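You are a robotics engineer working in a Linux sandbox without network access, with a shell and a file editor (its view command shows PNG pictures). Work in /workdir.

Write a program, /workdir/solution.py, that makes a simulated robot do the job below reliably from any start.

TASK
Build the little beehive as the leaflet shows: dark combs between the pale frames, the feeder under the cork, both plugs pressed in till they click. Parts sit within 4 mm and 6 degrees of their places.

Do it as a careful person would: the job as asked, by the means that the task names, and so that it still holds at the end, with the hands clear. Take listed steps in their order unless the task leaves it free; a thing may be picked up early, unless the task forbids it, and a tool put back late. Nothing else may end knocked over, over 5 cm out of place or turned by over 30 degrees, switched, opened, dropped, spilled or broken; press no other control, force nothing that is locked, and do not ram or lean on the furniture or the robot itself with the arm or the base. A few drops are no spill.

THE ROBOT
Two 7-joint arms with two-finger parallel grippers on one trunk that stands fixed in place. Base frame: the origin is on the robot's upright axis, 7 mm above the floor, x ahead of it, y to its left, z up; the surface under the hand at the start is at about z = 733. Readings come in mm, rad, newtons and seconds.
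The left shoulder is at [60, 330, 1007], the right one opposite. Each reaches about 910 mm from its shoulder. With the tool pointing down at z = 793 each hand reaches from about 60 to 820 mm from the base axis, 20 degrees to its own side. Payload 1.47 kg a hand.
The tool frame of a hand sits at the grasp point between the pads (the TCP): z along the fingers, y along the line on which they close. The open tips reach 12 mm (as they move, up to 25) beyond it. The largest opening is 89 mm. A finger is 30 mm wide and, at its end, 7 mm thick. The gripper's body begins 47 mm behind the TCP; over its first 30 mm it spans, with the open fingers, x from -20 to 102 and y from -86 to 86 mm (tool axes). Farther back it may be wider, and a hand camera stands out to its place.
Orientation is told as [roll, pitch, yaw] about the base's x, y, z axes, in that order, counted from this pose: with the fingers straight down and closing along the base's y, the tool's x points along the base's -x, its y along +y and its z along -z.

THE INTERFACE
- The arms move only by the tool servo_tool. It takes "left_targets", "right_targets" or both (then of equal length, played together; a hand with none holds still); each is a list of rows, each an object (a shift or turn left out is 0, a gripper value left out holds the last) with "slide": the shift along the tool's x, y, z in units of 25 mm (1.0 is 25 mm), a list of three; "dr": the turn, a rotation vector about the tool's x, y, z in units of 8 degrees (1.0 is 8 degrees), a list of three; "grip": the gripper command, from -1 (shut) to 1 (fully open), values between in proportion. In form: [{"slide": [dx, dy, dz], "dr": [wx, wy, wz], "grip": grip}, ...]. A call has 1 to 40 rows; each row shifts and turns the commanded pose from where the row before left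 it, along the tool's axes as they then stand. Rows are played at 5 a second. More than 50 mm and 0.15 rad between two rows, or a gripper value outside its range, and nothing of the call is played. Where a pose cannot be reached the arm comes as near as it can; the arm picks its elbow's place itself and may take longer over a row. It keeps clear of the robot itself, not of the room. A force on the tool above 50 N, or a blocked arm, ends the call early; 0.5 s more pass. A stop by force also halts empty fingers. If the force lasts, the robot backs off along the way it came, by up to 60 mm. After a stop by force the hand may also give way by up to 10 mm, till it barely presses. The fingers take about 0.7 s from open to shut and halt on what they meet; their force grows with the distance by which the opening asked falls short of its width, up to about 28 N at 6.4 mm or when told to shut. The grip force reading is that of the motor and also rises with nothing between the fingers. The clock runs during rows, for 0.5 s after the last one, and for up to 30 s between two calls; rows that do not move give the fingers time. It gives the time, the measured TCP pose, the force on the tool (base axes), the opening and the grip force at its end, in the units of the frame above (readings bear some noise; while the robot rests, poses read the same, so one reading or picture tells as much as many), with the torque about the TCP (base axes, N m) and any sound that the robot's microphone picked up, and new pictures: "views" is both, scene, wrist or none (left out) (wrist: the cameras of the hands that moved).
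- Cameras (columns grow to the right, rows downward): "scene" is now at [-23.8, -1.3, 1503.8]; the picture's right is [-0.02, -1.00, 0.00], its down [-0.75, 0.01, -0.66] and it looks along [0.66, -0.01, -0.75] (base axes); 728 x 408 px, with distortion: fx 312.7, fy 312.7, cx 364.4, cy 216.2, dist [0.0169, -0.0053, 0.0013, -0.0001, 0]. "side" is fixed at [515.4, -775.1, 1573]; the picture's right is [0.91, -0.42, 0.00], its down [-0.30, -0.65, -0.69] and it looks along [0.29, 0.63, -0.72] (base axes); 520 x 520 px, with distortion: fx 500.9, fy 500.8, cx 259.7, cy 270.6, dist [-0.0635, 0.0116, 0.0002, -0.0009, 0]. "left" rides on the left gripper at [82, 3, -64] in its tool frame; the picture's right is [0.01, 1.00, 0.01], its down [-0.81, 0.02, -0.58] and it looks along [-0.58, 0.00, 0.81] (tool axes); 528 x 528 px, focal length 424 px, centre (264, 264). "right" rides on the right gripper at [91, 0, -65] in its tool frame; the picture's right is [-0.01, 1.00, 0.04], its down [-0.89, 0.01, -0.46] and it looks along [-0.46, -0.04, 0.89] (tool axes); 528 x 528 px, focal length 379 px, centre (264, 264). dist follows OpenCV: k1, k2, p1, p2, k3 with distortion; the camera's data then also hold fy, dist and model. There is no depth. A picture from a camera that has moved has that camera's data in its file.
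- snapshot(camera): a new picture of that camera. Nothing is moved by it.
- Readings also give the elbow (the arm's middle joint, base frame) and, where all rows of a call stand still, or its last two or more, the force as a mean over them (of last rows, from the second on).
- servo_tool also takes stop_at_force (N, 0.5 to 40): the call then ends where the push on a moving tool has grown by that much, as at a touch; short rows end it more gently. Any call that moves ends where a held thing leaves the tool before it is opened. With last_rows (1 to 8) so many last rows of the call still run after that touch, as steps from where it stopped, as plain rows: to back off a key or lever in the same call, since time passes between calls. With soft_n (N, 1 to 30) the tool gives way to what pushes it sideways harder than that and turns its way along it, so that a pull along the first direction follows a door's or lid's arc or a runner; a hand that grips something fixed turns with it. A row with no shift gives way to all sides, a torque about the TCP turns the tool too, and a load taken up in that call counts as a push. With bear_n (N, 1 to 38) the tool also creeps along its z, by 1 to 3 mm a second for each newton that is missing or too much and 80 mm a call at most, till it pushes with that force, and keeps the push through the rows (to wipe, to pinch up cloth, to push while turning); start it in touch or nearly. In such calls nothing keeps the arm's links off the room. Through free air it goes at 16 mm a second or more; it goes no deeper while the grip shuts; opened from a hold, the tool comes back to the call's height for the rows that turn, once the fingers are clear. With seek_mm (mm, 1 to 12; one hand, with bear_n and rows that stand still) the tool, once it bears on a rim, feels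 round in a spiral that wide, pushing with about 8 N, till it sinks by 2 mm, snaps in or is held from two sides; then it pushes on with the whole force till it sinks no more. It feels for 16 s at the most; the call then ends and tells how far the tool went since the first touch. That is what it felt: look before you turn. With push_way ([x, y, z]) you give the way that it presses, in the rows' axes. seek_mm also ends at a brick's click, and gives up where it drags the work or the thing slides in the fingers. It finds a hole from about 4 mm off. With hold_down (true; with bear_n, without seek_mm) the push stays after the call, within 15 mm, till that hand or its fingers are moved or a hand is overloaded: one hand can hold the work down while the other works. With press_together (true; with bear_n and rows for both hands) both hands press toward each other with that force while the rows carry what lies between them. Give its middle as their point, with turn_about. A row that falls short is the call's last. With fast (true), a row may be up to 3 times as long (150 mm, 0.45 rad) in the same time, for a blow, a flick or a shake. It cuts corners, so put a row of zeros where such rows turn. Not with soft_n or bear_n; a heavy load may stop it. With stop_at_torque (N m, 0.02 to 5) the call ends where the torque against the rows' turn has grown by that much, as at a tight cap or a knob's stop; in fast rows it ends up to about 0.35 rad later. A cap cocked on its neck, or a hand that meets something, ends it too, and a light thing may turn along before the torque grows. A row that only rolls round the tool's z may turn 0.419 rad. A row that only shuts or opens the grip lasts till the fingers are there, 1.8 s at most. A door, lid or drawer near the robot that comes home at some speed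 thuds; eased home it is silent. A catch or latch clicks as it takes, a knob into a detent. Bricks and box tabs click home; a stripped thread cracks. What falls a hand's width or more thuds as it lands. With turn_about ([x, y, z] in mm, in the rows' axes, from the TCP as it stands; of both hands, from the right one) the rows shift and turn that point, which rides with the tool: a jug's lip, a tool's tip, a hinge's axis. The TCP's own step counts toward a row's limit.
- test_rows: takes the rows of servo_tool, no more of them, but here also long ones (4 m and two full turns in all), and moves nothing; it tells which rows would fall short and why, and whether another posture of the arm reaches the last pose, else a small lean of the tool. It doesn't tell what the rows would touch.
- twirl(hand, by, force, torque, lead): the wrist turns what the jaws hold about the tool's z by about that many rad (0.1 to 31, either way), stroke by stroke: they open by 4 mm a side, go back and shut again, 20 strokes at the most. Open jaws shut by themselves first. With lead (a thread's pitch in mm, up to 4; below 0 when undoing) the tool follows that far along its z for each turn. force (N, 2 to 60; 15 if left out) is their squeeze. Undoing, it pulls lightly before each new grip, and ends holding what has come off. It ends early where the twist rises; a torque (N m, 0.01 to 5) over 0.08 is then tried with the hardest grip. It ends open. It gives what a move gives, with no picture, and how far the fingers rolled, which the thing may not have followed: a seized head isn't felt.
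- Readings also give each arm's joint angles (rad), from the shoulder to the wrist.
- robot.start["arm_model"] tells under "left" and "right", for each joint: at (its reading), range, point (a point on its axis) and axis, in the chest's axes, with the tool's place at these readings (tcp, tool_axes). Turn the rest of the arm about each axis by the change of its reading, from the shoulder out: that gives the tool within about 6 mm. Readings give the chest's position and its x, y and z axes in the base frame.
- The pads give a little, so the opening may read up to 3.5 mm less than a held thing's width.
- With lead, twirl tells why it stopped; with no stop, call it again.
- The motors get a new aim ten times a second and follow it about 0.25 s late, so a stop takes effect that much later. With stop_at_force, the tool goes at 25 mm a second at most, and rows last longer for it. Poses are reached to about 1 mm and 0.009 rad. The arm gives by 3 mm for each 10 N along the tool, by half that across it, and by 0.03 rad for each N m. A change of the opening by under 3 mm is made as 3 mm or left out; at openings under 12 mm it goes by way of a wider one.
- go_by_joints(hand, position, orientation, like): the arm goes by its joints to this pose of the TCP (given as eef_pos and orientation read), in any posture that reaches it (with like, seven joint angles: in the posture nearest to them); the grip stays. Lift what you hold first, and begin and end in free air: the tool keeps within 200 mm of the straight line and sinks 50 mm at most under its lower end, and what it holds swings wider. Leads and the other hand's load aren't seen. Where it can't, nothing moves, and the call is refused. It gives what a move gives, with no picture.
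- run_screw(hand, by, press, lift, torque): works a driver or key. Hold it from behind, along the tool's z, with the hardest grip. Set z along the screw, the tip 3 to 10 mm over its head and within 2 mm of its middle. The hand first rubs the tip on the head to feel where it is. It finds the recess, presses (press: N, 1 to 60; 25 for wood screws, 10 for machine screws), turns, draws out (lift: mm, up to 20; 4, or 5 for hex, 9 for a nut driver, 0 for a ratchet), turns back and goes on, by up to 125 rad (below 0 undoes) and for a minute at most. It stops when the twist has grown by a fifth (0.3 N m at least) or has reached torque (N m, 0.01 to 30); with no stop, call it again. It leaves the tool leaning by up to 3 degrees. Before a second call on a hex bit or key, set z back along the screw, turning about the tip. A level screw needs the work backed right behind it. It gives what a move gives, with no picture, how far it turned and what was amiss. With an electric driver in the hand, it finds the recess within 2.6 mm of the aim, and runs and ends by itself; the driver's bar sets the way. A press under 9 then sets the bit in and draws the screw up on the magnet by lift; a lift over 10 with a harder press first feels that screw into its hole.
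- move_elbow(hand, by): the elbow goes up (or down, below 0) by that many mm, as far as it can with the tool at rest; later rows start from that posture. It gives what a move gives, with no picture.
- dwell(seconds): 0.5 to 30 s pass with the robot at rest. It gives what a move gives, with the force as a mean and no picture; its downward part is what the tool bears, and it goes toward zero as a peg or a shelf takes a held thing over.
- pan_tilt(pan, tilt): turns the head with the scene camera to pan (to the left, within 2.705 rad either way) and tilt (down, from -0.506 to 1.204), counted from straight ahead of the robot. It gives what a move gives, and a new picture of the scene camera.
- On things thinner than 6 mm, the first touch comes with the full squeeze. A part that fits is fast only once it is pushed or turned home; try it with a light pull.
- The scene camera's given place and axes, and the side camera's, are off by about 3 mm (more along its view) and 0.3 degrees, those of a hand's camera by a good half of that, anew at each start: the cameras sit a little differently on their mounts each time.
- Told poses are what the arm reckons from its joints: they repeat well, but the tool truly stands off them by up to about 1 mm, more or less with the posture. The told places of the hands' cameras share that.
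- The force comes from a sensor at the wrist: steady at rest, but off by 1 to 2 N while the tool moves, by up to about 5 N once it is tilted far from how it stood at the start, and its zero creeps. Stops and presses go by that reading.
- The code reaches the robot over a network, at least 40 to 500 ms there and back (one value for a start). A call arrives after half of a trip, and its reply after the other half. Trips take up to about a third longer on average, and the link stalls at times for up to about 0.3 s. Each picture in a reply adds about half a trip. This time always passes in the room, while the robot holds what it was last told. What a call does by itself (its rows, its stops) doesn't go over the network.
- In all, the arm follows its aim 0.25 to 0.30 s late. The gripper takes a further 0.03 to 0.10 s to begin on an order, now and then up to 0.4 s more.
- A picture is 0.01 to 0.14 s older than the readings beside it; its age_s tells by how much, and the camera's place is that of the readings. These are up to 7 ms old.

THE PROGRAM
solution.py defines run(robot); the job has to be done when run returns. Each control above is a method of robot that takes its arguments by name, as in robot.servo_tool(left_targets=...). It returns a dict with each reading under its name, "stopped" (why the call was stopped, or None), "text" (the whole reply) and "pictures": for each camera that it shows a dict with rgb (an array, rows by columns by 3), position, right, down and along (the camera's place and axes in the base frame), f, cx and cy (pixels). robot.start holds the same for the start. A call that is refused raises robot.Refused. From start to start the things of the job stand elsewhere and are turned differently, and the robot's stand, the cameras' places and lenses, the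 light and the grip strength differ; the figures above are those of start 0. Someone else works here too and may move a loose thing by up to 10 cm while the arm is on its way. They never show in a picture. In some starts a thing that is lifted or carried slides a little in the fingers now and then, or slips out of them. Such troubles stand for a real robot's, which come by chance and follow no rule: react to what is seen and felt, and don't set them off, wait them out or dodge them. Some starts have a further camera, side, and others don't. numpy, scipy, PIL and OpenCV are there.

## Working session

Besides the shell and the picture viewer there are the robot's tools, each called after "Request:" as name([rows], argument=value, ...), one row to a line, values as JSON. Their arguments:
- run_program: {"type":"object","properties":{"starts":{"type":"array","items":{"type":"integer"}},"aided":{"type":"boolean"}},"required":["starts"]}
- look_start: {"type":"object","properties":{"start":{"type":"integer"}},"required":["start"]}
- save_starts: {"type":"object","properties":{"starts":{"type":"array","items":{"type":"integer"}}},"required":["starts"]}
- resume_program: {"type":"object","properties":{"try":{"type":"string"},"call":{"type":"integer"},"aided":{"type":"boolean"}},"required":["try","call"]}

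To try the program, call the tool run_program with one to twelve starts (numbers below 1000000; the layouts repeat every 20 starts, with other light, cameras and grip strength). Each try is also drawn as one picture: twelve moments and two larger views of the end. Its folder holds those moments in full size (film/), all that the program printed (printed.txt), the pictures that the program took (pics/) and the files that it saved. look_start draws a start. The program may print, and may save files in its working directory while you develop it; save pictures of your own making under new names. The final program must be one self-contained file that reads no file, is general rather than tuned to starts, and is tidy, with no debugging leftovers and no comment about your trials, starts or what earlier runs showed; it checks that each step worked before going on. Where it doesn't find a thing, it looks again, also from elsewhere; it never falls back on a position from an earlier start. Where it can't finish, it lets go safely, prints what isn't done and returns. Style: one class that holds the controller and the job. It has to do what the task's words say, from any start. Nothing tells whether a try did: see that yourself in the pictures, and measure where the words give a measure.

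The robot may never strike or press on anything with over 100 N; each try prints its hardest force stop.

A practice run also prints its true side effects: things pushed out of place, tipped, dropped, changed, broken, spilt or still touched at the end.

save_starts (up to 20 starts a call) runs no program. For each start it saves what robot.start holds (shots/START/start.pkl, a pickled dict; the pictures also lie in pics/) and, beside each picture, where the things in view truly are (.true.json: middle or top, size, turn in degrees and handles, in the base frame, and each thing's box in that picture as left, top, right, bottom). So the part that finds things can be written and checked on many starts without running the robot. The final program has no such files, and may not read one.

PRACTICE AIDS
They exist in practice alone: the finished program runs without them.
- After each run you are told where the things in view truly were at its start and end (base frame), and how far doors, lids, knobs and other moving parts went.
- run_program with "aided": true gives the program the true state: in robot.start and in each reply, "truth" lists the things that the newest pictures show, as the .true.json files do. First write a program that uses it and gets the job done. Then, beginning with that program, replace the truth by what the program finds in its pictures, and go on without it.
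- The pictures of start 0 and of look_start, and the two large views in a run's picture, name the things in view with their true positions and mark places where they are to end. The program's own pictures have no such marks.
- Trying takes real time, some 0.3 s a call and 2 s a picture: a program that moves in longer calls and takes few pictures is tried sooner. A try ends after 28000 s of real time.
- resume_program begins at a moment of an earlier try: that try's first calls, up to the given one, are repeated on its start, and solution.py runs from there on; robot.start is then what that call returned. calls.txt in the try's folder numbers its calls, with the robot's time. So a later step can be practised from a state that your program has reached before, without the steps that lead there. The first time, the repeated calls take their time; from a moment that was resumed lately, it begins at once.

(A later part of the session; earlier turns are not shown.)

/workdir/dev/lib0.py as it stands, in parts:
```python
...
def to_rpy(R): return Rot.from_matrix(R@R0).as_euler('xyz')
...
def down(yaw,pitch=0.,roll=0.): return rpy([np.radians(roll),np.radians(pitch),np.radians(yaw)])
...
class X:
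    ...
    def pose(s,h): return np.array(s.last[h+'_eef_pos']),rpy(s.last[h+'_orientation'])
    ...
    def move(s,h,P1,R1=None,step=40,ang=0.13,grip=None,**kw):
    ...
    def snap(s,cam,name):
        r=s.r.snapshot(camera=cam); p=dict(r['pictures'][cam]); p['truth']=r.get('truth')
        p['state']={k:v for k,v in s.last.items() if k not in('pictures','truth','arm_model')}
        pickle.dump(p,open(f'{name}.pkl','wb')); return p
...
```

Request:
run_program(starts=[12], aided=true)

```text
start 12: the program ran to its end; ended at 21 s after 25 calls; force stops 0; side effects: none; picture: runs/003_start12/film.png
truly, at the start (base frame, mm): hive floor middle [563.0, 53.0, 747.0], turned 93.0 degrees; yellow hive body middle [874.0, -286.0, 791.0], turned 62.0 degrees; pale wax frame middle [645.0, -368.0, 797.0], turned -92.0 degrees; dark comb frame middle [652.0, -140.0, 797.0], turned -92.0 degrees; dark comb frame middle [647.0, -323.0, 797.0], turned -92.0 degrees; dark comb frame middle [648.0, -277.0, 797.0], turned -92.0 degrees; pale wax frame middle [650.0, -232.0, 797.0], turned -92.0 degrees; green feeder middle [651.0, -186.0, 797.0], turned -92.0 degrees; crown board middle [818.0, 50.0, 742.0], turned 71.0 degrees; blue entrance slide middle [596.0, 282.0, 761.0], turned -92.0 degrees; zinc hive roof middle [775.0, 321.0, 766.0], turned -13.0 degrees; cork bung middle [414.0, 201.0, 741.0], turned -67.0 degrees; red cell plug middle [598.0, 337.0, 746.0], turned -92.0 degrees
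truly, at the end (base frame, mm): hive floor middle [563.0, 53.0, 747.0], turned 93.0 degrees; yellow hive body middle [874.0, -286.0, 791.0], turned 62.0 degrees; pale wax frame middle [645.0, -368.0, 797.0], turned -92.0 degrees; dark comb frame middle [652.0, -140.0, 797.0], turned -92.0 degrees; dark comb frame middle [647.0, -323.0, 797.0], turned -92.0 degrees; dark comb frame middle [648.0, -277.0, 797.0], turned -92.0 degrees; pale wax frame middle [650.0, -232.0, 797.0], turned -92.0 degrees; green feeder middle [651.0, -186.0, 797.0], turned -92.0 degrees; crown board middle [818.0, 50.0, 742.0], turned 71.0 degrees; blue entrance slide middle [596.0, 282.0, 761.0], turned -92.0 degrees; zinc hive roof middle [775.0, 321.0, 766.0], turned -13.0 degrees; cork bung middle [414.0, 201.0, 741.0], turned -67.0 degrees; red cell plug middle [598.0, 337.0, 746.0], turned -92.0 degrees
, -1.117, -1.611, 0.661, -1.449, 1.597, -2.55] None t 18.1
move left [ 600  200 1050] err [ 0.3 -0.1  0.1] [ 0.17 -0.29  0.  ] F [0.2, -0.5, -0.5] gap 88.9 q [2.464, -1.075, -1.314, 1.384, -1.108, 1.876, -2.295] None t 20.2
{'stopped': None, 'text': 'left hand would fall short: row 1 (row 1: joint 1 at its end (1 is at the shoulder); short by 298.0 mm and 0.0 rad; no clear posture reaches the last pose from here)', 'left hand would fall short': 'row 1 (row 1: joint 1 at its end (1 is at the shoulder); short by 298.0 mm and 0.0 rad; no clear posture reaches the last pose from here)', 'truth': [{'name': 'hive floor', 'centre': [563.0, 53.0, 747.0], 'size': [236.0, 188.0, 30.0], 'yaw': 93.0, 'tilt': 0, 'foot_top_z': [732.0, 762.0]}, {'name': 'yellow hive body', 'centre': [874.0, -286.0, 791.0], 'size': [236.0, 169.0, 119.0], 'yaw': 62.0, 'tilt': 0, 'foot_top_z': [732.0, 851.0]}, {'name':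 'pale wax frame', 'centre': [645.0, -368.0, 797.0], 'size': [19.0, 145.0, 99.0], 'yaw': -92.0, 'tilt': 0, 'foot_top_z': [748.0, 847.0]}, {'name': 'dark comb frame', 'centre': [652.0, -140.0, 797.0], 'size': [19.0, 145.0, 99.0], 'yaw': -92.0, 'tilt': 0, 'foot_top_z': [748.0, 847.0]}, {'name': 'dark comb frame', 'centre': [647.0, -323.0, 797.0], 'size': [19.0, 145.0, 99.0], 'yaw': -92.0, 'tilt': 0, 'foot_top_z': [748.0, 847.0]}, {'name': 'dark comb frame', 'centre': [648.0, -277.0, 797.0], 'size': [19.0, 145.0, 99.0], 'yaw': -92.0, 'tilt': 0, 'foot_top_z': [748.0, 847.0]}, {'name': 'pale wax frame', 'centre': [650.0, -232.0, 797.0], 'size': [19.0, 145.0, 99.0], 'yaw': -92.0, 'tilt': 0, 'foot_top_z': [748.0, 847.0]}, {'name': 'green feeder', 'centre': [651.0, -186.0, 797.0], 'size': [26.0, 145.0, 99.0], 'yaw': -92.0, 'tilt': 0, 'foot_top_z': [748.0, 847.0]}, {'name': 'crown board', 'centre': [818.0, 50.0, 742.0], 'size': [222.0, 145.0, 20.0], 'yaw': 71.0, 'tilt': 0, 'foot_top_z': [732.0, 752.0]}, {'name': 'blue entrance slide', 'centre': [596.0, 282.0, 761.0], 'size': [59.0, 6.0, 57.0], 'yaw': -92.0, 'tilt': 0, 'foot_top_z': [732.0, 789.0]}, {'name': 'zinc hive roof', 'centre': [775.0, 321.0, 766.0], 'size': [256.0, 178.0, 67.0], 'yaw': -13.0, 'tilt': 0, 'foot_top_z': [732.0, 799.0]}, {'name': 'cork bung', 'centre': [414.0, 201.0, 741.0], 'size': [34.0, 34.0, 19.0], 'yaw': -67.0, 'tilt': 0, 'foot_top_z': [732.0, 751.0]}, {'name': 'red cell plug', 'centre': [598.0, 337.0, 746.0], 'size': [22.0, 22.0, 25.0], 'yaw': -92.0, 'tilt': 0, 'foot_top_z': [734.0, 759.0]}], 'pictures': {}}
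```

```bash
cd /workdir; ls runs/003_start12 runs/003_start12/*/; tail -n +2 runs/003_start12/printed.txt | cut -c1-260 | head -50; head -20 runs/003_start12/calls.txt | cut -c1-200
```

```text
runs/003_start12:
calls.txt
film
film.png
leaf_00.pkl
leaf_01.pkl
leaf_02.pkl
leaf_03.pkl
leaf_10.pkl
leaf_11.pkl
leaf_12.pkl
leaf_13.pkl
leaf_20.pkl
leaf_21.pkl
leaf_all.pkl
pics
printed.txt
solution.py

runs/003_start12/film/:
00_0s.png
01_0s.png
02_7s.png
03_7s.png
04_7s.png
05_12s.png
06_12s.png
07_17s.png
08_17s.png
09_17s.png
10_21s.png
11_21s.png

runs/003_start12/pics/:
000_left.json
000_left.png
000_right.json
000_right.png
000_scene.json
000_scene.png
000_side.json
000_side.png
003_left.json
003_left.png
006_left.json
006_left.png
008_left.json
008_left.png
010_left.json
010_left.png
012_left.json
012_left.png
015_left.json
015_left.png
017_left.json
017_left.png
019_left.json
019_left.png
021_left.json
021_left.png
024_left.json
024_left.png
026_left.json
026_left.png
move left [ 600  200 1050] err [-0.1  0.8 -0.3] [-0.11  0.21  0.  ] F [0.0, 0.0, -0.2] gap 88.9 q [2.068, -0.719, -1.393, 1.82, -0.953, 1.274, -2.3] None t 2.5
time: 2.5
left_eef_pos: [599.9, 200.8, 1049.7]
left_orientation: [0.002, -0.328, 0.0]
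left_ft_force: [0.0, 0.0, -0.2]
left_torque: [0.01, 0.0, 0.0]
left_finger_gap: 88.9
left_grasp_force: 0.0
left_joint angles: [2.068, -0.719, -1.393, 1.82, -0.953, 1.274, -2.3]
left_elbow: [194.0, 469.0, 1233.9]
right_eef_pos: [378.5, -573.0, 1063.8]
right_orientation: [0.0, 0.001, 0.002]
right_ft_force: [-0.1, 0.0, -0.2]
right_torque: [-0.02, -0.02, 0.0]
right_finger_gap: 88.9
right_grasp_force: 0.2
right_joint angles: [-0.813, -0.269, 0.141, 2.039, 0.038, 1.37, 2.454]
right_elbow: [46.0, -305.0, 1303.0]
left joints allow a turn about the tool's z of: [0.873, -5.76]
chest position: [0.1, 0.1, 1007.0]
chest axes: [[1.0, 0.0, 0.0], [0.0, 1.0, 0.0], [0.0, 0.0, 1.0]]
head pan, tilt: [0.033, 0.885]
move left [ 820.17   81.82 1102.62] err [-71.77  38.48 -16.82] [ 0.29 -0.19  0.  ] F [0.0, -0.3, -0.4] gap 88.9 q [3.063, -1.065, -1.588, 0.677, -1.424, 1.674, -2.529] None t 4.5
move left [1066.12  255.99  976.13] err [-315.42 -134.69  108.07] [ 0.32 -0.48  0.11] F [-0.4, -0.5, -0.2] gap 88.9 q [3.056, -1.068, -1.59, 0.688, -1.426, 1.663, -2.529] None t 6.6
move left [1069.72  152.74  976.13] err [-316.92  -30.74  105.87] [ 0.29 -0.6   0.  ] F [0.1, -0.4, 0.2] gap 88.9 q [3.06, -1.072, -1.593, 0.681, -1.428, 1.658, -2.531] None t 7.9
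move left [1073.32   49.49  976.13] err [-318.42   72.81  105.27] [ 0.29 -0.6   0.  ] F [0.0, -0.1, 0.1] gap 88.9 q [3.074, -1.077, -1.599, 0.658, -1.433, 1.658, -2.541] None t 9.2
move left [1076.92  -53.76  976.13] err [-321.32  175.76  104.27] [ 0.29 -0.6   0.  ] F [-0.2, -0.3, -0.1] gap 88.9 q [3.079, -1.079, -1.6, 0.651, -1.435, 1.656, -2.545] None t 10.5
move left [1017.12  254.59  907.81] err [-255.32 -128.89  167.39] [ 0.32 -1.23  0.11] F [0.2, -0.1, -0.3] gap 88.9 q [3.068, -1.087, -1.604, 0.66, -1.44, 1.635, -2.548] None t 11.8
move left [1020.72  151.34  907.81] err [-255.92  -24.14  163.69] [ 0.76 -1.17 -0.1 ] F [-0.3, 0.0, 0.1] gap 88.9 q [3.058, -1.096, -1.6, 0.667, -1.438, 1.625, -2.546] None t 13.0
move left [1024.32   48.09  907.81] err [-257.72   79.11  161.09] [ 0.76 -1.63 -0.1 ] F [-0.1, 0.1, 0.4] gap 88.9 q [3.046, -1.1, -1.6, 0.686, -1.44, 1.611, -2.539] None t 14.3
move left [1027.92  -55.16  907.81] err [-259.72  180.56  159.39] [ 0.76 -1.63 -0.1 ] F [-0.2, -0.3, -0.1] gap 88.9 q [3.061, -1.105, -1.604, 0.667, -1.443, 1.609, -2.546] None t 15.6
move left [958.1  199.08 876.12] err [-187.1   -71.98  186.28] [  0.88 -10.68  -0.03] F [0.1, -0.2, -0.3] gap 88.9 q [3.058, -1.112, -1.606, 0.668, -1.445, 1.6, -2.548] None t 16.8
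move left [965.3   -7.42 876.12] err [-192.8   133.62  183.18] [  0.77 -10.63  -0.04] F [0.0, -0.4, -0.2] gap 88.9 q [3.065, -1.117, -1.611, 0.661, -1.449, 1.597, -2.55] None t 18.1
move left [ 600  200 1050] err [ 0.3 -0.1  0.1] [ 0.17 -0.29  0.  ] F [0.2, -0.5, -0.5] gap 88.9 q [2.464, -1.075, -1.314, 1.384, -1.108, 1.876, -2.295] None t 20.2
{'stopped': None, 'text': 'left hand would fall short: row 1 (row 1: joint 1 at its end (1 is at the shoulder); short by 298.0 mm and 0.0 rad; no clear posture reaches the last pose from here)', 'left hand would fall short': 'row 1 (row 1: joint 1 at its end (
1 2.5 s servo_tool
2 4.5 s servo_tool
3 4.8 s snapshot
4 6.6 s servo_tool
5 6.8 s snapshot
6 7.9 s servo_tool
7 8.1 s snapshot
8 9.2 s servo_tool
9 9.4 s snapshot
10 10.5 s servo_tool
11 10.7 s snapshot
12 11.8 s servo_tool
13 12.0 s snapshot
14 13.0 s servo_tool
15 13.2 s snapshot
16 14.3 s servo_tool
17 14.5 s snapshot
18 15.6 s servo_tool
19 15.8 s snapshot
20 16.8 s servo_tool
```

```bash
cd /workdir; cat >> dev/lib0.py <<'E'
    def jump(s,h,P,R,like=None):
        m=s.r.start['arm_model'][h]
        if like is None: like,e=best_ik(m,h,np.array(P,float),R)
        try:
            s.last=s.r.go_by_joints(hand=h,position=[float(a) for a in P],orientation=[float(a) for a in to_rpy(R)],like=[float(a) for a in like])
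        except s.r.Refused as e:
            print('refused',e,like); return None
        P1,R1=s.pose(h)
        print('jump',h,np.array(P),'err',P1-P,np.degrees(Rot.from_matrix(R.T@R1).as_rotvec()),'like',np.array(like),'q',s.last[h+'_joint angles'],s.last['stopped'],'t',s.last['time'])
        return s.last
    def jlook(s,h,T,dist,yaw,pitch,name,roll=0):
        R=down(yaw,pitch,roll); c,M=s.mount[h]
        for k in range(30):
            P=np.array(T)-R@M[:,2]*(dist+10*k)-R@c
            q,e=best_ik(s.r.start['arm_model'][h],h,P,R)
            if e<.5: break
        print('dist',dist+10*k)
        s.jump(h,P,R,q); return s.snap(h,name)
CH=np.array([0,0,1007.])
def rod(a,t):
    K=np.array([[0,-a[2],a[1]],[a[2],0,-a[0]],[-a[1],a[0],0]])
    return np.eye(3)+np.sin(t)*K+(1-np.cos(t))*K@K
def fk(m,q):
    R=np.eye(3); t=np.zeros(3); pts=[]; axs=[]
    for i in range(7):
        a=np.array(m['axis'][i]); a=a/np.linalg.norm(a); p=np.array(m['point'][i])
        pts.append(R@p+t+CH); axs.append(R@a)
        Q=rod(a,q[i]-m['at'][i]); t=t+R@(p-Q@p); R=R@Q
    return R@np.array(m['tcp'])+t+CH, R@np.array(m['tool_axes']).T, np.array(pts), np.array(axs)
def ik(m,P,R,q0,it=40):
    q=np.array(q0,float); lim=np.array(m['range']); lo=lim[:,0]+.05; hi=lim[:,1]-.05
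    for k in range(it):
        p,Q,pts,axs=fk(m,q)
        e=np.r_[P-p,200*Rot.from_matrix(R@Q.T).as_rotvec()]
        if np.linalg.norm(e)<.05: break
        J=np.vstack([np.cross(axs,p-pts).T,200*axs.T])
        dq=J.T@np.linalg.solve(J@J.T+(20+np.linalg.norm(e))*np.eye(6),e)
        q=np.clip(q+dq*min(1,.5/np.abs(dq).max()),lo,hi)
    return q,np.linalg.norm(e)
def best_ik(m,h,P,R):
    sg=1 if h=='right' else -1
    sh=np.array(m['point'][0]); az=np.arctan2(P[1]-sh[1],P[0]-sh[0])
    best=None
    for q7 in (-2.5,0,2.5):
        q,e=ik(m,P,R,[sg*az,.6,0,1.3,0,1.2,q7])
        c=e+abs(q[2])+abs(q[4])
        if best is None or c<best[0]: best=(c,q,e)
    return best[1],best[2]
E
cat > dev/t.py <<'E'
exec(open('dev/lib0.py').read())
d=pickle.load(open('shots/12/start.pkl','rb'))
for h in ('left','right'):
    m=d['arm_model'][h]
    print(h); 
    for a in fk(m,np.zeros(7)): print(a)
    print(fk(m,d[h+'_joint angles'])[:2], d[h+'_eef_pos'])
    for P,R in [([700,300,900],down(0)),([700,300,900],down(30)),([700,300,900],down(180)),([500,0,900],down(0)),([900,300,950],down(0,-60))]:
        P=np.array(P,float)*[1,1 if h=='left' else -1,1]
        print(P,best_ik(m,h,P,R))
print(fk(d['arm_model']['left'],[2.464, -1.075, -1.314, 1.384, -1.108, 1.876, -2.295])[:2])
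E
python3 dev/t.py
```

```text
left
[ -41.05  330.04 1889.38]
[[-1.  0. -0.]
 [-0. -1.  0.]
 [-0.  0.  1.]]
[[  60.    330.   1007.  ]
 [  60.    330.   1007.  ]
 [  60.03  330.03 1300.01]
 [ 112.47  329.98 1299.99]
 [  34.92  330.   1642.52]
 [  34.92  330.   1642.52]
 [ -41.07  330.02 1739.58]]
[[ 0.  0. -1.]
 [-0.  1.  0.]
 [ 0.  0. -1.]
 [ 0.  1.  0.]
 [ 0.  0. -1.]
 [-0.  1. -0.]
 [ 0. -0. -1.]]
(array([442.99, 297.45, 991.26]), array([[-1.,  0., -0.],
       [ 0.,  1.,  0.],
       [ 0.,  0., -1.]])) [443.4, 297.5, 991.7]
[700. 300. 900.] (array([-0.3 ,  0.71,  0.52,  1.31, -0.35,  1.21, -2.91]), np.float64(0.0026374745685493555))
[700. 300. 900.] (array([ 0.04,  0.65,  0.01,  1.32, -0.01,  1.17, -2.57]), np.float64(0.006547778201431425))
[700. 300. 900.] (array([ 0.05,  0.65, -0.01,  1.32,  0.01,  1.17,  0.04]), np.float64(0.006594513760279392))
[500.   0. 900.] (array([ 0.64,  0.33, -0.  ,  1.82,  0.  ,  1.  , -2.5 ]), np.float64(0.014019527475001367))
[900. 300. 950.] (array([ 0.13,  0.93, -0.1 ,  1.26,  0.29, -0.09,  2.95]), np.float64(0.010966959034554604))
right
[ -40.91 -330.03 1889.48]
[[-1.  0.  0.]
 [-0. -1.  0.]
 [ 0.  0.  1.]]
[[  60.   -330.   1007.  ]
 [  60.   -330.   1007.  ]
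 [  59.94 -329.98 1299.96]
 [ 112.43 -330.   1300.04]
 [  34.93 -329.96 1642.65]
 [  34.93 -329.96 1642.65]
 [ -40.98 -330.01 1739.68]]
[[ 0.  0.  1.]
 [-0.  1.  0.]
 [-0.  0.  1.]
 [ 0.  1. -0.]
 [ 0.  0.  1.]
 [-0.  1. -0.]
 [ 0.  0.  1.]]
(array([ 378.52, -572.72, 1063.7 ]), array([[-1., -0., -0.],
       [-0.,  1.,  0.],
       [ 0.,  0., -1.]])) [378.5, -573.0, 1063.8]
[ 700. -300.  900.] (array([-0.3 ,  0.71,  0.52,  1.31, -0.35,  1.21, -2.91]), np.float64(0.0026064126194937976))
[ 700. -300.  900.] (array([ 0.07,  0.65, -0.03,  1.32,  0.02,  1.17,  2.66]), np.float64(0.006596995469739048))
[ 700. -300.  900.] (array([ 0.05,  0.65, -0.01,  1.32,  0.01,  1.17,  0.04]), np.float64(0.006612034488524609))
[500.  -0. 900.] (array([ 0.64,  0.33, -0.  ,  1.82,  0.  ,  1.  , -2.5 ]), np.float64(0.014040320683383213))
[ 900. -300.  950.] (array([ 0.13,  0.93, -0.1 ,  1.26,  0.29, -0.09,  2.95]), np.float64(0.010956272535961794))
(array([ 600.43,  199.88, 1050.36]), array([[-1.  , -0.  ,  0.01],
       [-0.  ,  1.  , -0.01],
       [-0.01, -0.01, -1.  ]]))
```

```bash
cd /workdir; cat dev/lib0.py > solution.py; cat >> solution.py <<'E'
def run(robot):
    x=X(robot)
    x.jump('left',[650,200,1050],down(0,-19))
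    o=np.array([946,308,732.]); u=np.array([14.4,-413,0]); v=np.array([175,5,244.])
    x.jump('left',[650,200,1050],down(180,19))
    x.jlook('left',o+u*.5+v*.5,430,180,80,'leaf_all')
    for j,b in enumerate((.74,.46)):
        for i,a in enumerate((.125,.375,.625,.875)):
            x.jlook('left',o+u*a+v*b,200,180-a*15,85,f'leaf_{j}{i}')
    x.jlook('left',o+u*.25+v*.2,200,180,80,'leaf_20')
    x.jlook('left',o+u*.75+v*.2,200,170,80,'leaf_21')
E
```

```text
(no output)
```

Request:
run_program(starts=[12], aided=true)

```text
start 12: the program ran to its end; ended at 33 s after 24 calls; force stops 0; side effects: the hand isn't clear of hive floor; picture: runs/004_start12/film.png
truly, at the start (base frame, mm): hive floor middle [563.0, 53.0, 747.0], turned 93.0 degrees; yellow hive body middle [874.0, -286.0, 791.0], turned 62.0 degrees; pale wax frame middle [645.0, -368.0, 797.0], turned -92.0 degrees; dark comb frame middle [652.0, -140.0, 797.0], turned -92.0 degrees; dark comb frame middle [647.0, -323.0, 797.0], turned -92.0 degrees; dark comb frame middle [648.0, -277.0, 797.0], turned -92.0 degrees; pale wax frame middle [650.0, -232.0, 797.0], turned -92.0 degrees; green feeder middle [651.0, -186.0, 797.0], turned -92.0 degrees; crown board middle [818.0, 50.0, 742.0], turned 71.0 degrees; blue entrance slide middle [596.0, 282.0, 761.0], turned -92.0 degrees; zinc hive roof middle [775.0, 321.0, 766.0], turned -13.0 degrees; cork bung middle [414.0, 201.0, 741.0], turned -67.0 degrees; red cell plug middle [598.0, 337.0, 746.0], turned -92.0 degrees
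truly, at the end (base frame, mm): hive floor middle [563.0, 53.0, 747.0], turned 93.0 degrees; yellow hive body middle [874.0, -286.0, 791.0], turned 62.0 degrees; pale wax frame middle [645.0, -368.0, 797.0], turned -92.0 degrees; dark comb frame middle [652.0, -140.0, 797.0], turned -92.0 degrees; dark comb frame middle [647.0, -323.0, 797.0], turned -92.0 degrees; dark comb frame middle [648.0, -277.0, 797.0], turned -92.0 degrees; pale wax frame middle [650.0, -232.0, 797.0], turned -92.0 degrees; green feeder middle [651.0, -186.0, 797.0], turned -92.0 degrees; crown board middle [818.0, 50.0, 742.0], turned 71.0 degrees; blue entrance slide middle [593.0, 282.0, 761.0], turned -92.0 degrees; zinc hive roof middle [791.0, 380.0, 766.0], turned -20.0 degrees; cork bung middle [414.0, 201.0, 741.0], turned -67.0 degrees; red cell plug middle [598.0, 337.0, 746.0], turned -92.0 degrees; leaflet middle [1056.0, 98.0, 862.0], turned -91.0 degrees
 -0.3] [ 0.11  0.09 -0.  ] like [ 0.22  0.18  0.02  1.69 -0.1   0.95 -2.85] q [0.199, 0.18, 0.047, 1.688, -0.105, 0.955, -2.85] None t 2.6
jump left [ 650  200 1050] err [0.  0.1 0.1] [-0.03  0.02  0.09] like [ 0.28  0.18 -0.05  1.69 -0.08  0.95  0.28] q [0.316, 0.178, -0.082, 1.689, -0.075, 0.951, 0.269] None t 7.0
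dist 430
jump left [ 760.65  126.18 1032.92] err [0.15 0.62 0.08] [ 0.21 -0.3   0.21] like [ 1.21  0.94 -1.15  1.91  0.13 -0.53  0.76] q [1.199, 0.918, -1.114, 1.911, 0.173, -0.52, 0.682] None t 9.6
dist 230
jump left [947.52 273.59 953.27] err [ 0.18  0.11 -0.07] [0.18 0.2  0.08] like [ 0.12  1.46 -0.17  0.59  0.13 -0.39  0.06] q [0.243, 1.562, -1.264, 0.616, -0.063, -0.386, 1.326] None t 12.6
dist 240
jump left [944.16 180.24 958.93] err [-0.26 -0.94 -0.63] [0.33 0.2  0.14] like [ 0.25  1.59 -0.95  0.4   0.15 -0.24  0.82] q [0.257, 1.599, -0.998, 0.394, 0.182, -0.23, 0.831] None t 14.7
dist 270
jump left [925.57  91.82 975.9 ] err [ 0.13 -0.92 -0.5 ] [-0.28  0.03  0.17] like [ 0.41  1.57 -0.85  0.42  0.47 -0.2   0.4 ] q [0.401, 1.567, -0.845, 0.421, 0.435, -0.202, 0.436] None t 16.7
dist 310
jump left [900.57   8.86 998.52] err [ 0.53  0.84 -1.82] [0.09 0.03 0.16] like [ 0.55  1.52 -0.91  0.49  0.49 -0.17  0.44] q [0.545, 1.524, -0.935, 0.487, 0.483, -0.169, 0.475] None t 18.5
dist 200
jump left [923.1  269.44 867.98] err [0.6  0.46 4.82] [-0.05  0.6  -0.1 ] like [ 0.14  1.55 -0.17  0.68  0.16 -0.56  0.04] q [0.147, 1.557, -0.216, 0.668, 0.173, -0.562, 0.082] None t 20.7
dist 200
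jump left [927.63 173.05 867.98] err [ 0.17 -0.65 -0.28] [-0.08 -0.03  0.13] like [ 0.31  1.82 -1.57  0.44  0.61 -0.27  1.03] q [0.316, 1.82, -1.59, 0.449, 0.597, -0.271, 1.061] None t 23.6
dist 220
jump left [916.6   80.53 879.3 ] err [ 0.2   0.67 -0.5 ] [ 0.17  0.31 -0.06] like [ 0.38  1.78 -1.91  0.39  0.29 -0.16  1.66] q [0.377, 1.792, -1.937, 0.394, 0.319, -0.152, 1.66] None t 25.6
dist 260
jump left [890.87  -5.02 901.92] err [-0.37 -0.28 -0.02] [ 0.08  0.03 -0.09] like [ 0.49  1.76 -1.75  0.37  0.44 -0.11  1.35] q [0.49, 1.756, -1.745, 0.368, 0.447, -0.105, 1.346] None t 27.5
dist 200
jump left [881.58 213.07 813.65] err [2.82 2.93 7.25] [0.11 0.79 0.29] like [ 0.44  1.49 -0.51  1.04  0.42 -0.63  0.24] q [0.436, 1.485, -0.522, 1.033, 0.426, -0.637, 0.239] None t 30.1
dist 210
jump left [884.15  26.32 820.  ] err [-0.55 -0.52  0.2 ] [0.17 0.1  0.04] like [ 0.55  1.89 -1.64  0.47  0.8  -0.13  0.95] q [0.579, 1.874, -1.59, 0.518, 0.728, -0.15, 0.986] None t 32.9
```

```bash
cd /workdir; cat > dev/mont.py <<'E'
import sys,pickle,cv2,numpy as np
def load(f):
    if f.endswith('.pkl'): return pickle.load(open(f,'rb'))['rgb'][:,:,::-1].copy()
    return cv2.imread(f)
def mont(ims,cols,out,scale=1):
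    h=max(i.shape[0] for i in ims); w=max(i.shape[1] for i in ims)
    rows=-(-len(ims)//cols); M=np.zeros((rows*h,cols*w,3),np.uint8)
    for k,i in enumerate(ims): M[k//cols*h:k//cols*h+i.shape[0],k%cols*w:k%cols*w+i.shape[1]]=i
    if scale!=1: M=cv2.resize(M,None,fx=scale,fy=scale,interpolation=cv2.INTER_AREA if scale<1 else cv2.INTER_CUBIC)
    cv2.imwrite(out,M)
if __name__=='__main__':
    mont([load(f) for f in sys.argv[4:]],int(sys.argv[2]),sys.argv[1],float(sys.argv[3]))
E
python3 - <<'E'
import sys; sys.path.insert(0,'dev')
from mont import *
ims=[]
for n in ['00','01','02','03','10','11','12','13','20']:
    im=load(f'runs/004_start12/leaf_{n}.pkl')
    ims.append(cv2.resize(im[134:394,134:394],None,fx=2,fy=2,interpolation=cv2.INTER_CUBIC))
mont(ims,3,'v/a.png')
E
```

```text
(no output)
```

View /workdir/v/a.png

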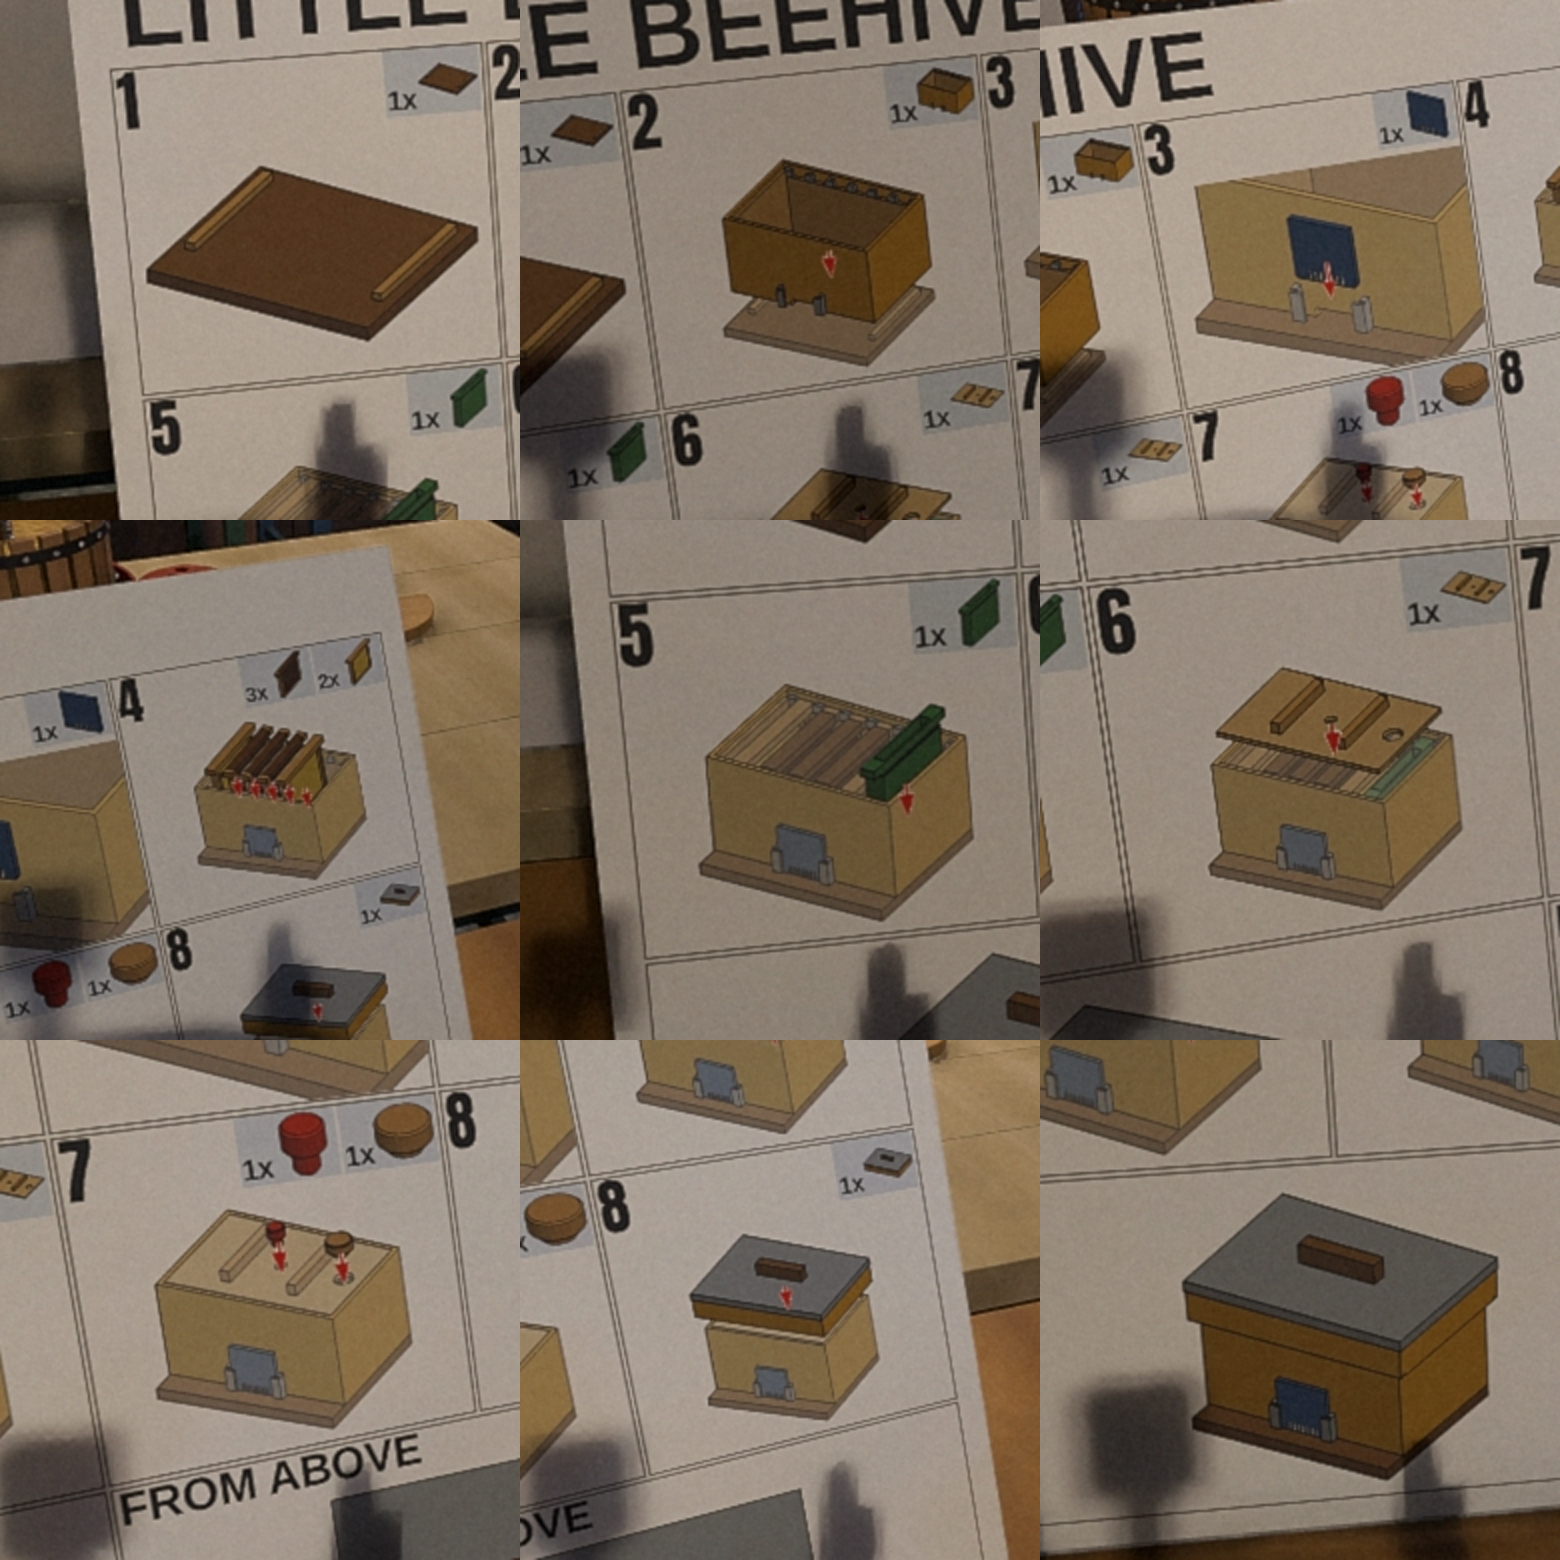

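Request:
save_starts(starts=[20,21,22,23,24,25,26,27,28,29,30,31,32,33,34,35,36,37,38,39])

```text
shots/20: start.pkl, pics/000_scene.true.json, pics/000_right.true.json, pics/000_left.true.json, pics/000_side.true.json
shots/21: start.pkl, pics/000_scene.true.json, pics/000_right.true.json, pics/000_left.true.json, pics/000_side.true.json
shots/22: start.pkl, pics/000_scene.true.json, pics/000_right.true.json, pics/000_left.true.json, pics/000_side.true.json
shots/23: start.pkl, pics/000_scene.true.json, pics/000_right.true.json, pics/000_left.true.json, pics/000_side.true.json
shots/24: start.pkl, pics/000_scene.true.json, pics/000_right.true.json, pics/000_left.true.json, pics/000_side.true.json
shots/25: start.pkl, pics/000_scene.true.json, pics/000_right.true.json, pics/000_left.true.json, pics/000_side.true.json
shots/26: start.pkl, pics/000_scene.true.json, pics/000_right.true.json, pics/000_left.true.json, pics/000_side.true.json
shots/27: start.pkl, pics/000_scene.true.json, pics/000_right.true.json, pics/000_left.true.json, pics/000_side.true.json
shots/28: start.pkl, pics/000_scene.true.json, pics/000_right.true.json, pics/000_left.true.json, pics/000_side.true.json
shots/29: start.pkl, pics/000_scene.true.json, pics/000_right.true.json, pics/000_left.true.json, pics/000_side.true.json
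shots/30: start.pkl, pics/000_scene.true.json, pics/000_right.true.json, pics/000_left.true.json, pics/000_side.true.json
shots/31: start.pkl, pics/000_scene.true.json, pics/000_right.true.json, pics/000_left.true.json, pics/000_side.true.json
shots/32: start.pkl, pics/000_scene.true.json, pics/000_right.true.json, pics/000_left.true.json, pics/000_side.true.json
shots/33: start.pkl, pics/000_scene.true.json, pics/000_right.true.json, pics/000_left.true.json, pics/000_side.true.json
shots/34: start.pkl, pics/000_scene.true.json, pics/000_right.true.json, pics/000_left.true.json, pics/000_side.true.json
shots/35: start.pkl, pics/000_scene.true.json, pics/000_right.true.json, pics/000_left.true.json, pics/000_side.true.json
shots/36: start.pkl, pics/000_scene.true.json, pics/000_right.true.json, pics/000_left.true.json, pics/000_side.true.json
shots/37: start.pkl, pics/000_scene.true.json, pics/000_right.true.json, pics/000_left.true.json, pics/000_side.true.json
shots/38: start.pkl, pics/000_scene.true.json, pics/000_right.true.json, pics/000_left.true.json, pics/000_side.true.json
shots/39: start.pkl, pics/000_scene.true.json, pics/000_right.true.json, pics/000_left.true.json, pics/000_side.true.json
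```

```bash
cd /workdir; cat > dev/t.py <<'E'
import pickle, json, glob, numpy as np, cv2
def tr(s):
    th={}
    for f in glob.glob(f'shots/{s}/pics/*.true.json'):
        for t in json.load(open(f))['things']:
            th[(t['name'],tuple(t['centre']))]=t
    return [(th[k]['name'],th[k]['centre'],th[k]['size'],th[k]['yaw'],th[k]['tilt']) for k in sorted(th)]
for s in range(20,40):
    d=pickle.load(open(f'shots/{s}/start.pkl','rb'))
    a,b=tr(s),tr(s-20)
    print(s,list(d['pictures']),a==b,[ (p['f'],p['rgb'].shape[:2]) for p in d['pictures'].values()])
    if s<23:
        for x,y in zip(a,b):
            if x!=y: print('  ',x,y[1:])
E
python3 dev/t.py| sed 's/\.0\b//g'
```

```text
20 ['scene', 'right', 'left', 'side'] True [(293.3, (408, 728)), (429.2, (528, 528)), (364.1, (528, 528)), (422.4, (520, 520))]
21 ['scene', 'right', 'left', 'side'] True [(262.5, (408, 728)), (433.1, (528, 528)), (379.3, (528, 528)), (637.5, (520, 520))]
22 ['scene', 'right', 'left', 'side'] False [(345.1, (408, 728)), (445.6, (528, 528)), (447.2, (528, 528)), (449.5, (520, 520))]
   ('dark comb frame', [656, -112, 803], [18, 137, 94], -89, 0) ([656, -113, 803], [18, 137, 94], -89, 0)
   ('green feeder', [657, -155, 803], [24, 137, 94], -89, 0) ([657, -156, 803], [24, 137, 94], -89, 0)
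   ('hive floor', [551, 78, 755], [223, 178, 28], -29, 0) ([551, 77, 755], [223, 178, 28], -29, 0)
23 ['scene', 'right', 'left', 'side'] True [(351.6, (408, 728)), (378, (528, 528)), (359.4, (528, 528)), (524, (520, 520))]
24 ['scene', 'right', 'left', 'side'] False [(305.9, (408, 728)), (386.9, (528, 528)), (376.5, (528, 528)), (452.8, (520, 520))]
25 ['scene', 'right', 'left', 'side'] True [(296.2, (408, 728)), (376.2, (528, 528)), (437.9, (528, 528)), (626, (520, 520))]
26 ['scene', 'right', 'left', 'side'] False [(293, (408, 728)), (384.8, (528, 528)), (438.6, (528, 528)), (453.9, (520, 520))]
27 ['scene', 'right', 'left', 'side'] False [(324.2, (408, 728)), (366, (528, 528)), (375.6, (528, 528)), (457.8, (520, 520))]
28 ['scene', 'right', 'left', 'side'] True [(292.6, (408, 728)), (437.3, (528, 528)), (389.9, (528, 528)), (555.7, (520, 520))]
29 ['scene', 'right', 'left', 'side'] True [(288.9, (408, 728)), (364.3, (528, 528)), (357.5, (528, 528)), (604.6, (520, 520))]
30 ['scene', 'right', 'left', 'side'] True [(247, (408, 728)), (402.7, (528, 528)), (380.7, (528, 528)), (442.6, (520, 520))]
31 ['scene', 'right', 'left', 'side'] True [(290.5, (408, 728)), (382.1, (528, 528)), (384.6, (528, 528)), (504.6, (520, 520))]
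32 ['scene', 'right', 'left', 'side'] True [(350.3, (408, 728)), (408.2, (528, 528)), (429.8, (528, 528)), (445.6, (520, 520))]
33 ['scene', 'right', 'left', 'side'] True [(288.2, (408, 728)), (390.8, (528, 528)), (423, (528, 528)), (378.5, (520, 520))]
34 ['scene', 'right', 'left', 'side'] True [(325.7, (408, 728)), (384.3, (528, 528)), (426, (528, 528)), (395.6, (520, 520))]
35 ['scene', 'right', 'left', 'side'] True [(295, (408, 728)), (405.4, (528, 528)), (440.4, (528, 528)), (533.4, (520, 520))]
36 ['scene', 'right', 'left', 'side'] True [(294.2, (408, 728)), (443.2, (528, 528)), (422.7, (528, 528)), (410, (520, 520))]
37 ['scene', 'right', 'left', 'side'] False [(286.2, (408, 728)), (371.4, (528, 528)), (374.5, (528, 528)), (480.2, (520, 520))]
38 ['scene', 'right', 'left', 'side'] True [(315.4, (408, 728)), (373.2, (528, 528)), (378.2, (528, 528)), (397.3, (520, 520))]
39 ['scene', 'right', 'left', 'side'] True [(318.8, (408, 728)), (414.2, (528, 528)), (437.4, (528, 528)), (378.2, (520, 520))]
```

```bash
cd /workdir; cat dev/lib0.py > solution.py; cat >> solution.py <<'E'
def run(robot):
    x=X(robot)
    L,R='left','right'
    x.jump(L,[550,200,1050],down(90,0))
    for n,T,d in [('floor',[563,53,750],310),('hold',[597,320,750],230),('cork',[414,201,741],170)]:
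        for k,(yaw,pit) in enumerate([(45,0),(110,-15),(180,33),(240,0),(290,-15)]):
            x.jlook(L,T,d+(30 if pit<0 else 0),yaw,pit,f'{n}{k}')
        P,Q=x.pose(L); x.move(L,P+[0,0,120]); x.jump(L,[550,200,1050],down(90,0))
    x.jlook(L,[596,290,760],170,10,-25,'hold5')
    P,Q=x.pose(L); x.move(L,P+[0,0,150]); x.jump(L,[650,200,1050],down(180,0))
    for n,T,d in [('roof',[775,321,780],330),('crown',[818,50,740],290)]:
        for k,(yaw,pit) in enumerate([(180,33),(170,70),(130,60),(220,60)]):
            x.jlook(L,T,d+(50 if pit>50 else 0),yaw,pit,f'{n}{k}')
    x.jump(L,[450,200,1050],down(90,0))
    x.jump(R,[600,-300,1050],down(90,0))
    for k,(yaw,pit) in enumerate([(30,-25),(90,0),(180,28),(240,0),(270,-20),(330,-25)]):
        x.jlook(R,[648,-254,820],340,yaw,pit,f'rack{k}')
    x.jump(R,[650,-300,1080],down(180,0))
    for k,(yaw,pit) in enumerate([(180,28),(180,65),(130,55),(230,55),(180,10)]):
        x.jlook(R,[874,-286,830],310,yaw,pit,f'body{k}')
    x.jlook(R,[810,-250,845],170,152,28,'body5')
    x.jlook(R,[940,-320,840],190,152,70,'body6')
    x.jump(R,[450,-100,1000],down(180,0))
    # gripper pictures
    x.jump(L,[450,200,1000],down(-90,-54)); x.snap(L,'grip0')
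    x.jump(R,[450,-100,1000],down(270,0)); x.snap(L,'grip1')
    x.last=robot.servo_tool(right_targets=[{'grip':-1}]*4); x.snap(L,'grip2'); x.snap(R,'grip3')
    x.jump(R,[450,-100,1000],down(180,0)); x.snap(L,'grip4')
    print('\n'*5,' '*2000)
E
```

```text
(no output)
```

Request:
run_program(starts=[12], aided=true)

```text
start 12: the program ran to its end; ended at 160 s after 96 calls; force stops 1, the hardest at 52 N; side effects: none; picture: runs/006_start12/film.png
truly, at the start (base frame, mm): hive floor middle [563.0, 53.0, 747.0], turned 93.0 degrees; yellow hive body middle [874.0, -286.0, 791.0], turned 62.0 degrees; pale wax frame middle [645.0, -368.0, 797.0], turned -92.0 degrees; dark comb frame middle [652.0, -140.0, 797.0], turned -92.0 degrees; dark comb frame middle [647.0, -323.0, 797.0], turned -92.0 degrees; dark comb frame middle [648.0, -277.0, 797.0], turned -92.0 degrees; pale wax frame middle [650.0, -232.0, 797.0], turned -92.0 degrees; green feeder middle [651.0, -186.0, 797.0], turned -92.0 degrees; crown board middle [818.0, 50.0, 742.0], turned 71.0 degrees; blue entrance slide middle [596.0, 282.0, 761.0], turned -92.0 degrees; zinc hive roof middle [775.0, 321.0, 766.0], turned -13.0 degrees; cork bung middle [414.0, 201.0, 741.0], turned -67.0 degrees; red cell plug middle [598.0, 337.0, 746.0], turned -92.0 degrees
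truly, at the end (base frame, mm): hive floor middle [563.0, 53.0, 747.0], turned 93.0 degrees; yellow hive body middle [887.0, -290.0, 791.0], turned 66.0 degrees; pale wax frame middle [645.0, -368.0, 797.0], turned -92.0 degrees; dark comb frame middle [652.0, -140.0, 797.0], turned -92.0 degrees; dark comb frame middle [647.0, -323.0, 797.0], turned -92.0 degrees; dark comb frame middle [648.0, -277.0, 797.0], turned -92.0 degrees; pale wax frame middle [650.0, -232.0, 797.0], turned -92.0 degrees; green feeder middle [651.0, -186.0, 797.0], turned -92.0 degrees; crown board middle [818.0, 50.0, 742.0], turned 71.0 degrees; blue entrance slide middle [596.0, 282.0, 761.0], turned -92.0 degrees; zinc hive roof middle [775.0, 321.0, 766.0], turned -13.0 degrees; cork bung middle [377.0, 166.0, 741.0], turned -55.0 degrees; red cell plug middle [598.0, 337.0, 746.0], turned -92.0 degrees
 [ 0.2   0.08 -0.06] like [-0.08 -0.17 -0.06  2.34  0.96  1.33  1.01] q [-0.045, -0.169, -0.087, 2.332, 0.955, 1.323, 1.018] None t 150.3
jump right [ 450 -100 1000] err [0.3 0.2 0.2] [0.17 0.   0.07] like [ 0.4  -0.08  0.12  2.03  0.01  1.19 -1.05] q [0.456, -0.072, 0.073, 2.025, 0.009, 1.192, -1.044] None t 153.4
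jump right [ 450 -100 1000] err [0.  0.6 0.4] [0.17 0.   0.09] like [ 0.6  -0.08 -0.07  2.03 -0.01  1.19  0.54] q [0.572, -0.077, -0.038, 2.03, 0.0, 1.187, 0.536] None t 159.3
```

```bash
cd /workdir; D=runs/006_start12; grep -v "None t\|^dist\|^ *$" $D/printed.txt | cut -c1-400; python3 dev/mont.py v/a.png 3 1 $D/floor2.pkl $D/floor1.pkl $D/hold{0,2,5}.pkl $D/cork1.pkl;  python3 dev/mont.py v/b.png 3 1 $D/body{0,1,2,3,5,6}.pkl
```

```text
refused it found no way there; nothing moved [ 0.81  0.98 -0.23  0.33  0.1   1.66 -0.59]
refused it found no way there; nothing moved [ 0.05  0.88 -0.01  0.3   0.    1.39  0.04]
jump right [ 860.73 -275.87  879.1 ] err [-49.93  -7.53 -15.3 ] [ -6.99 -29.09   4.02] like [ 0.84  1.35 -1.17  1.41 -0.16  0.01  1.44] q [0.569, 0.902, -0.597, 1.4, -0.204, 0.471, 1.066] stopped (right hand): the force on the tool passed its limit at 52 N (the readings are from after the stop); the commanded pose is now the measured one t 144.5
```

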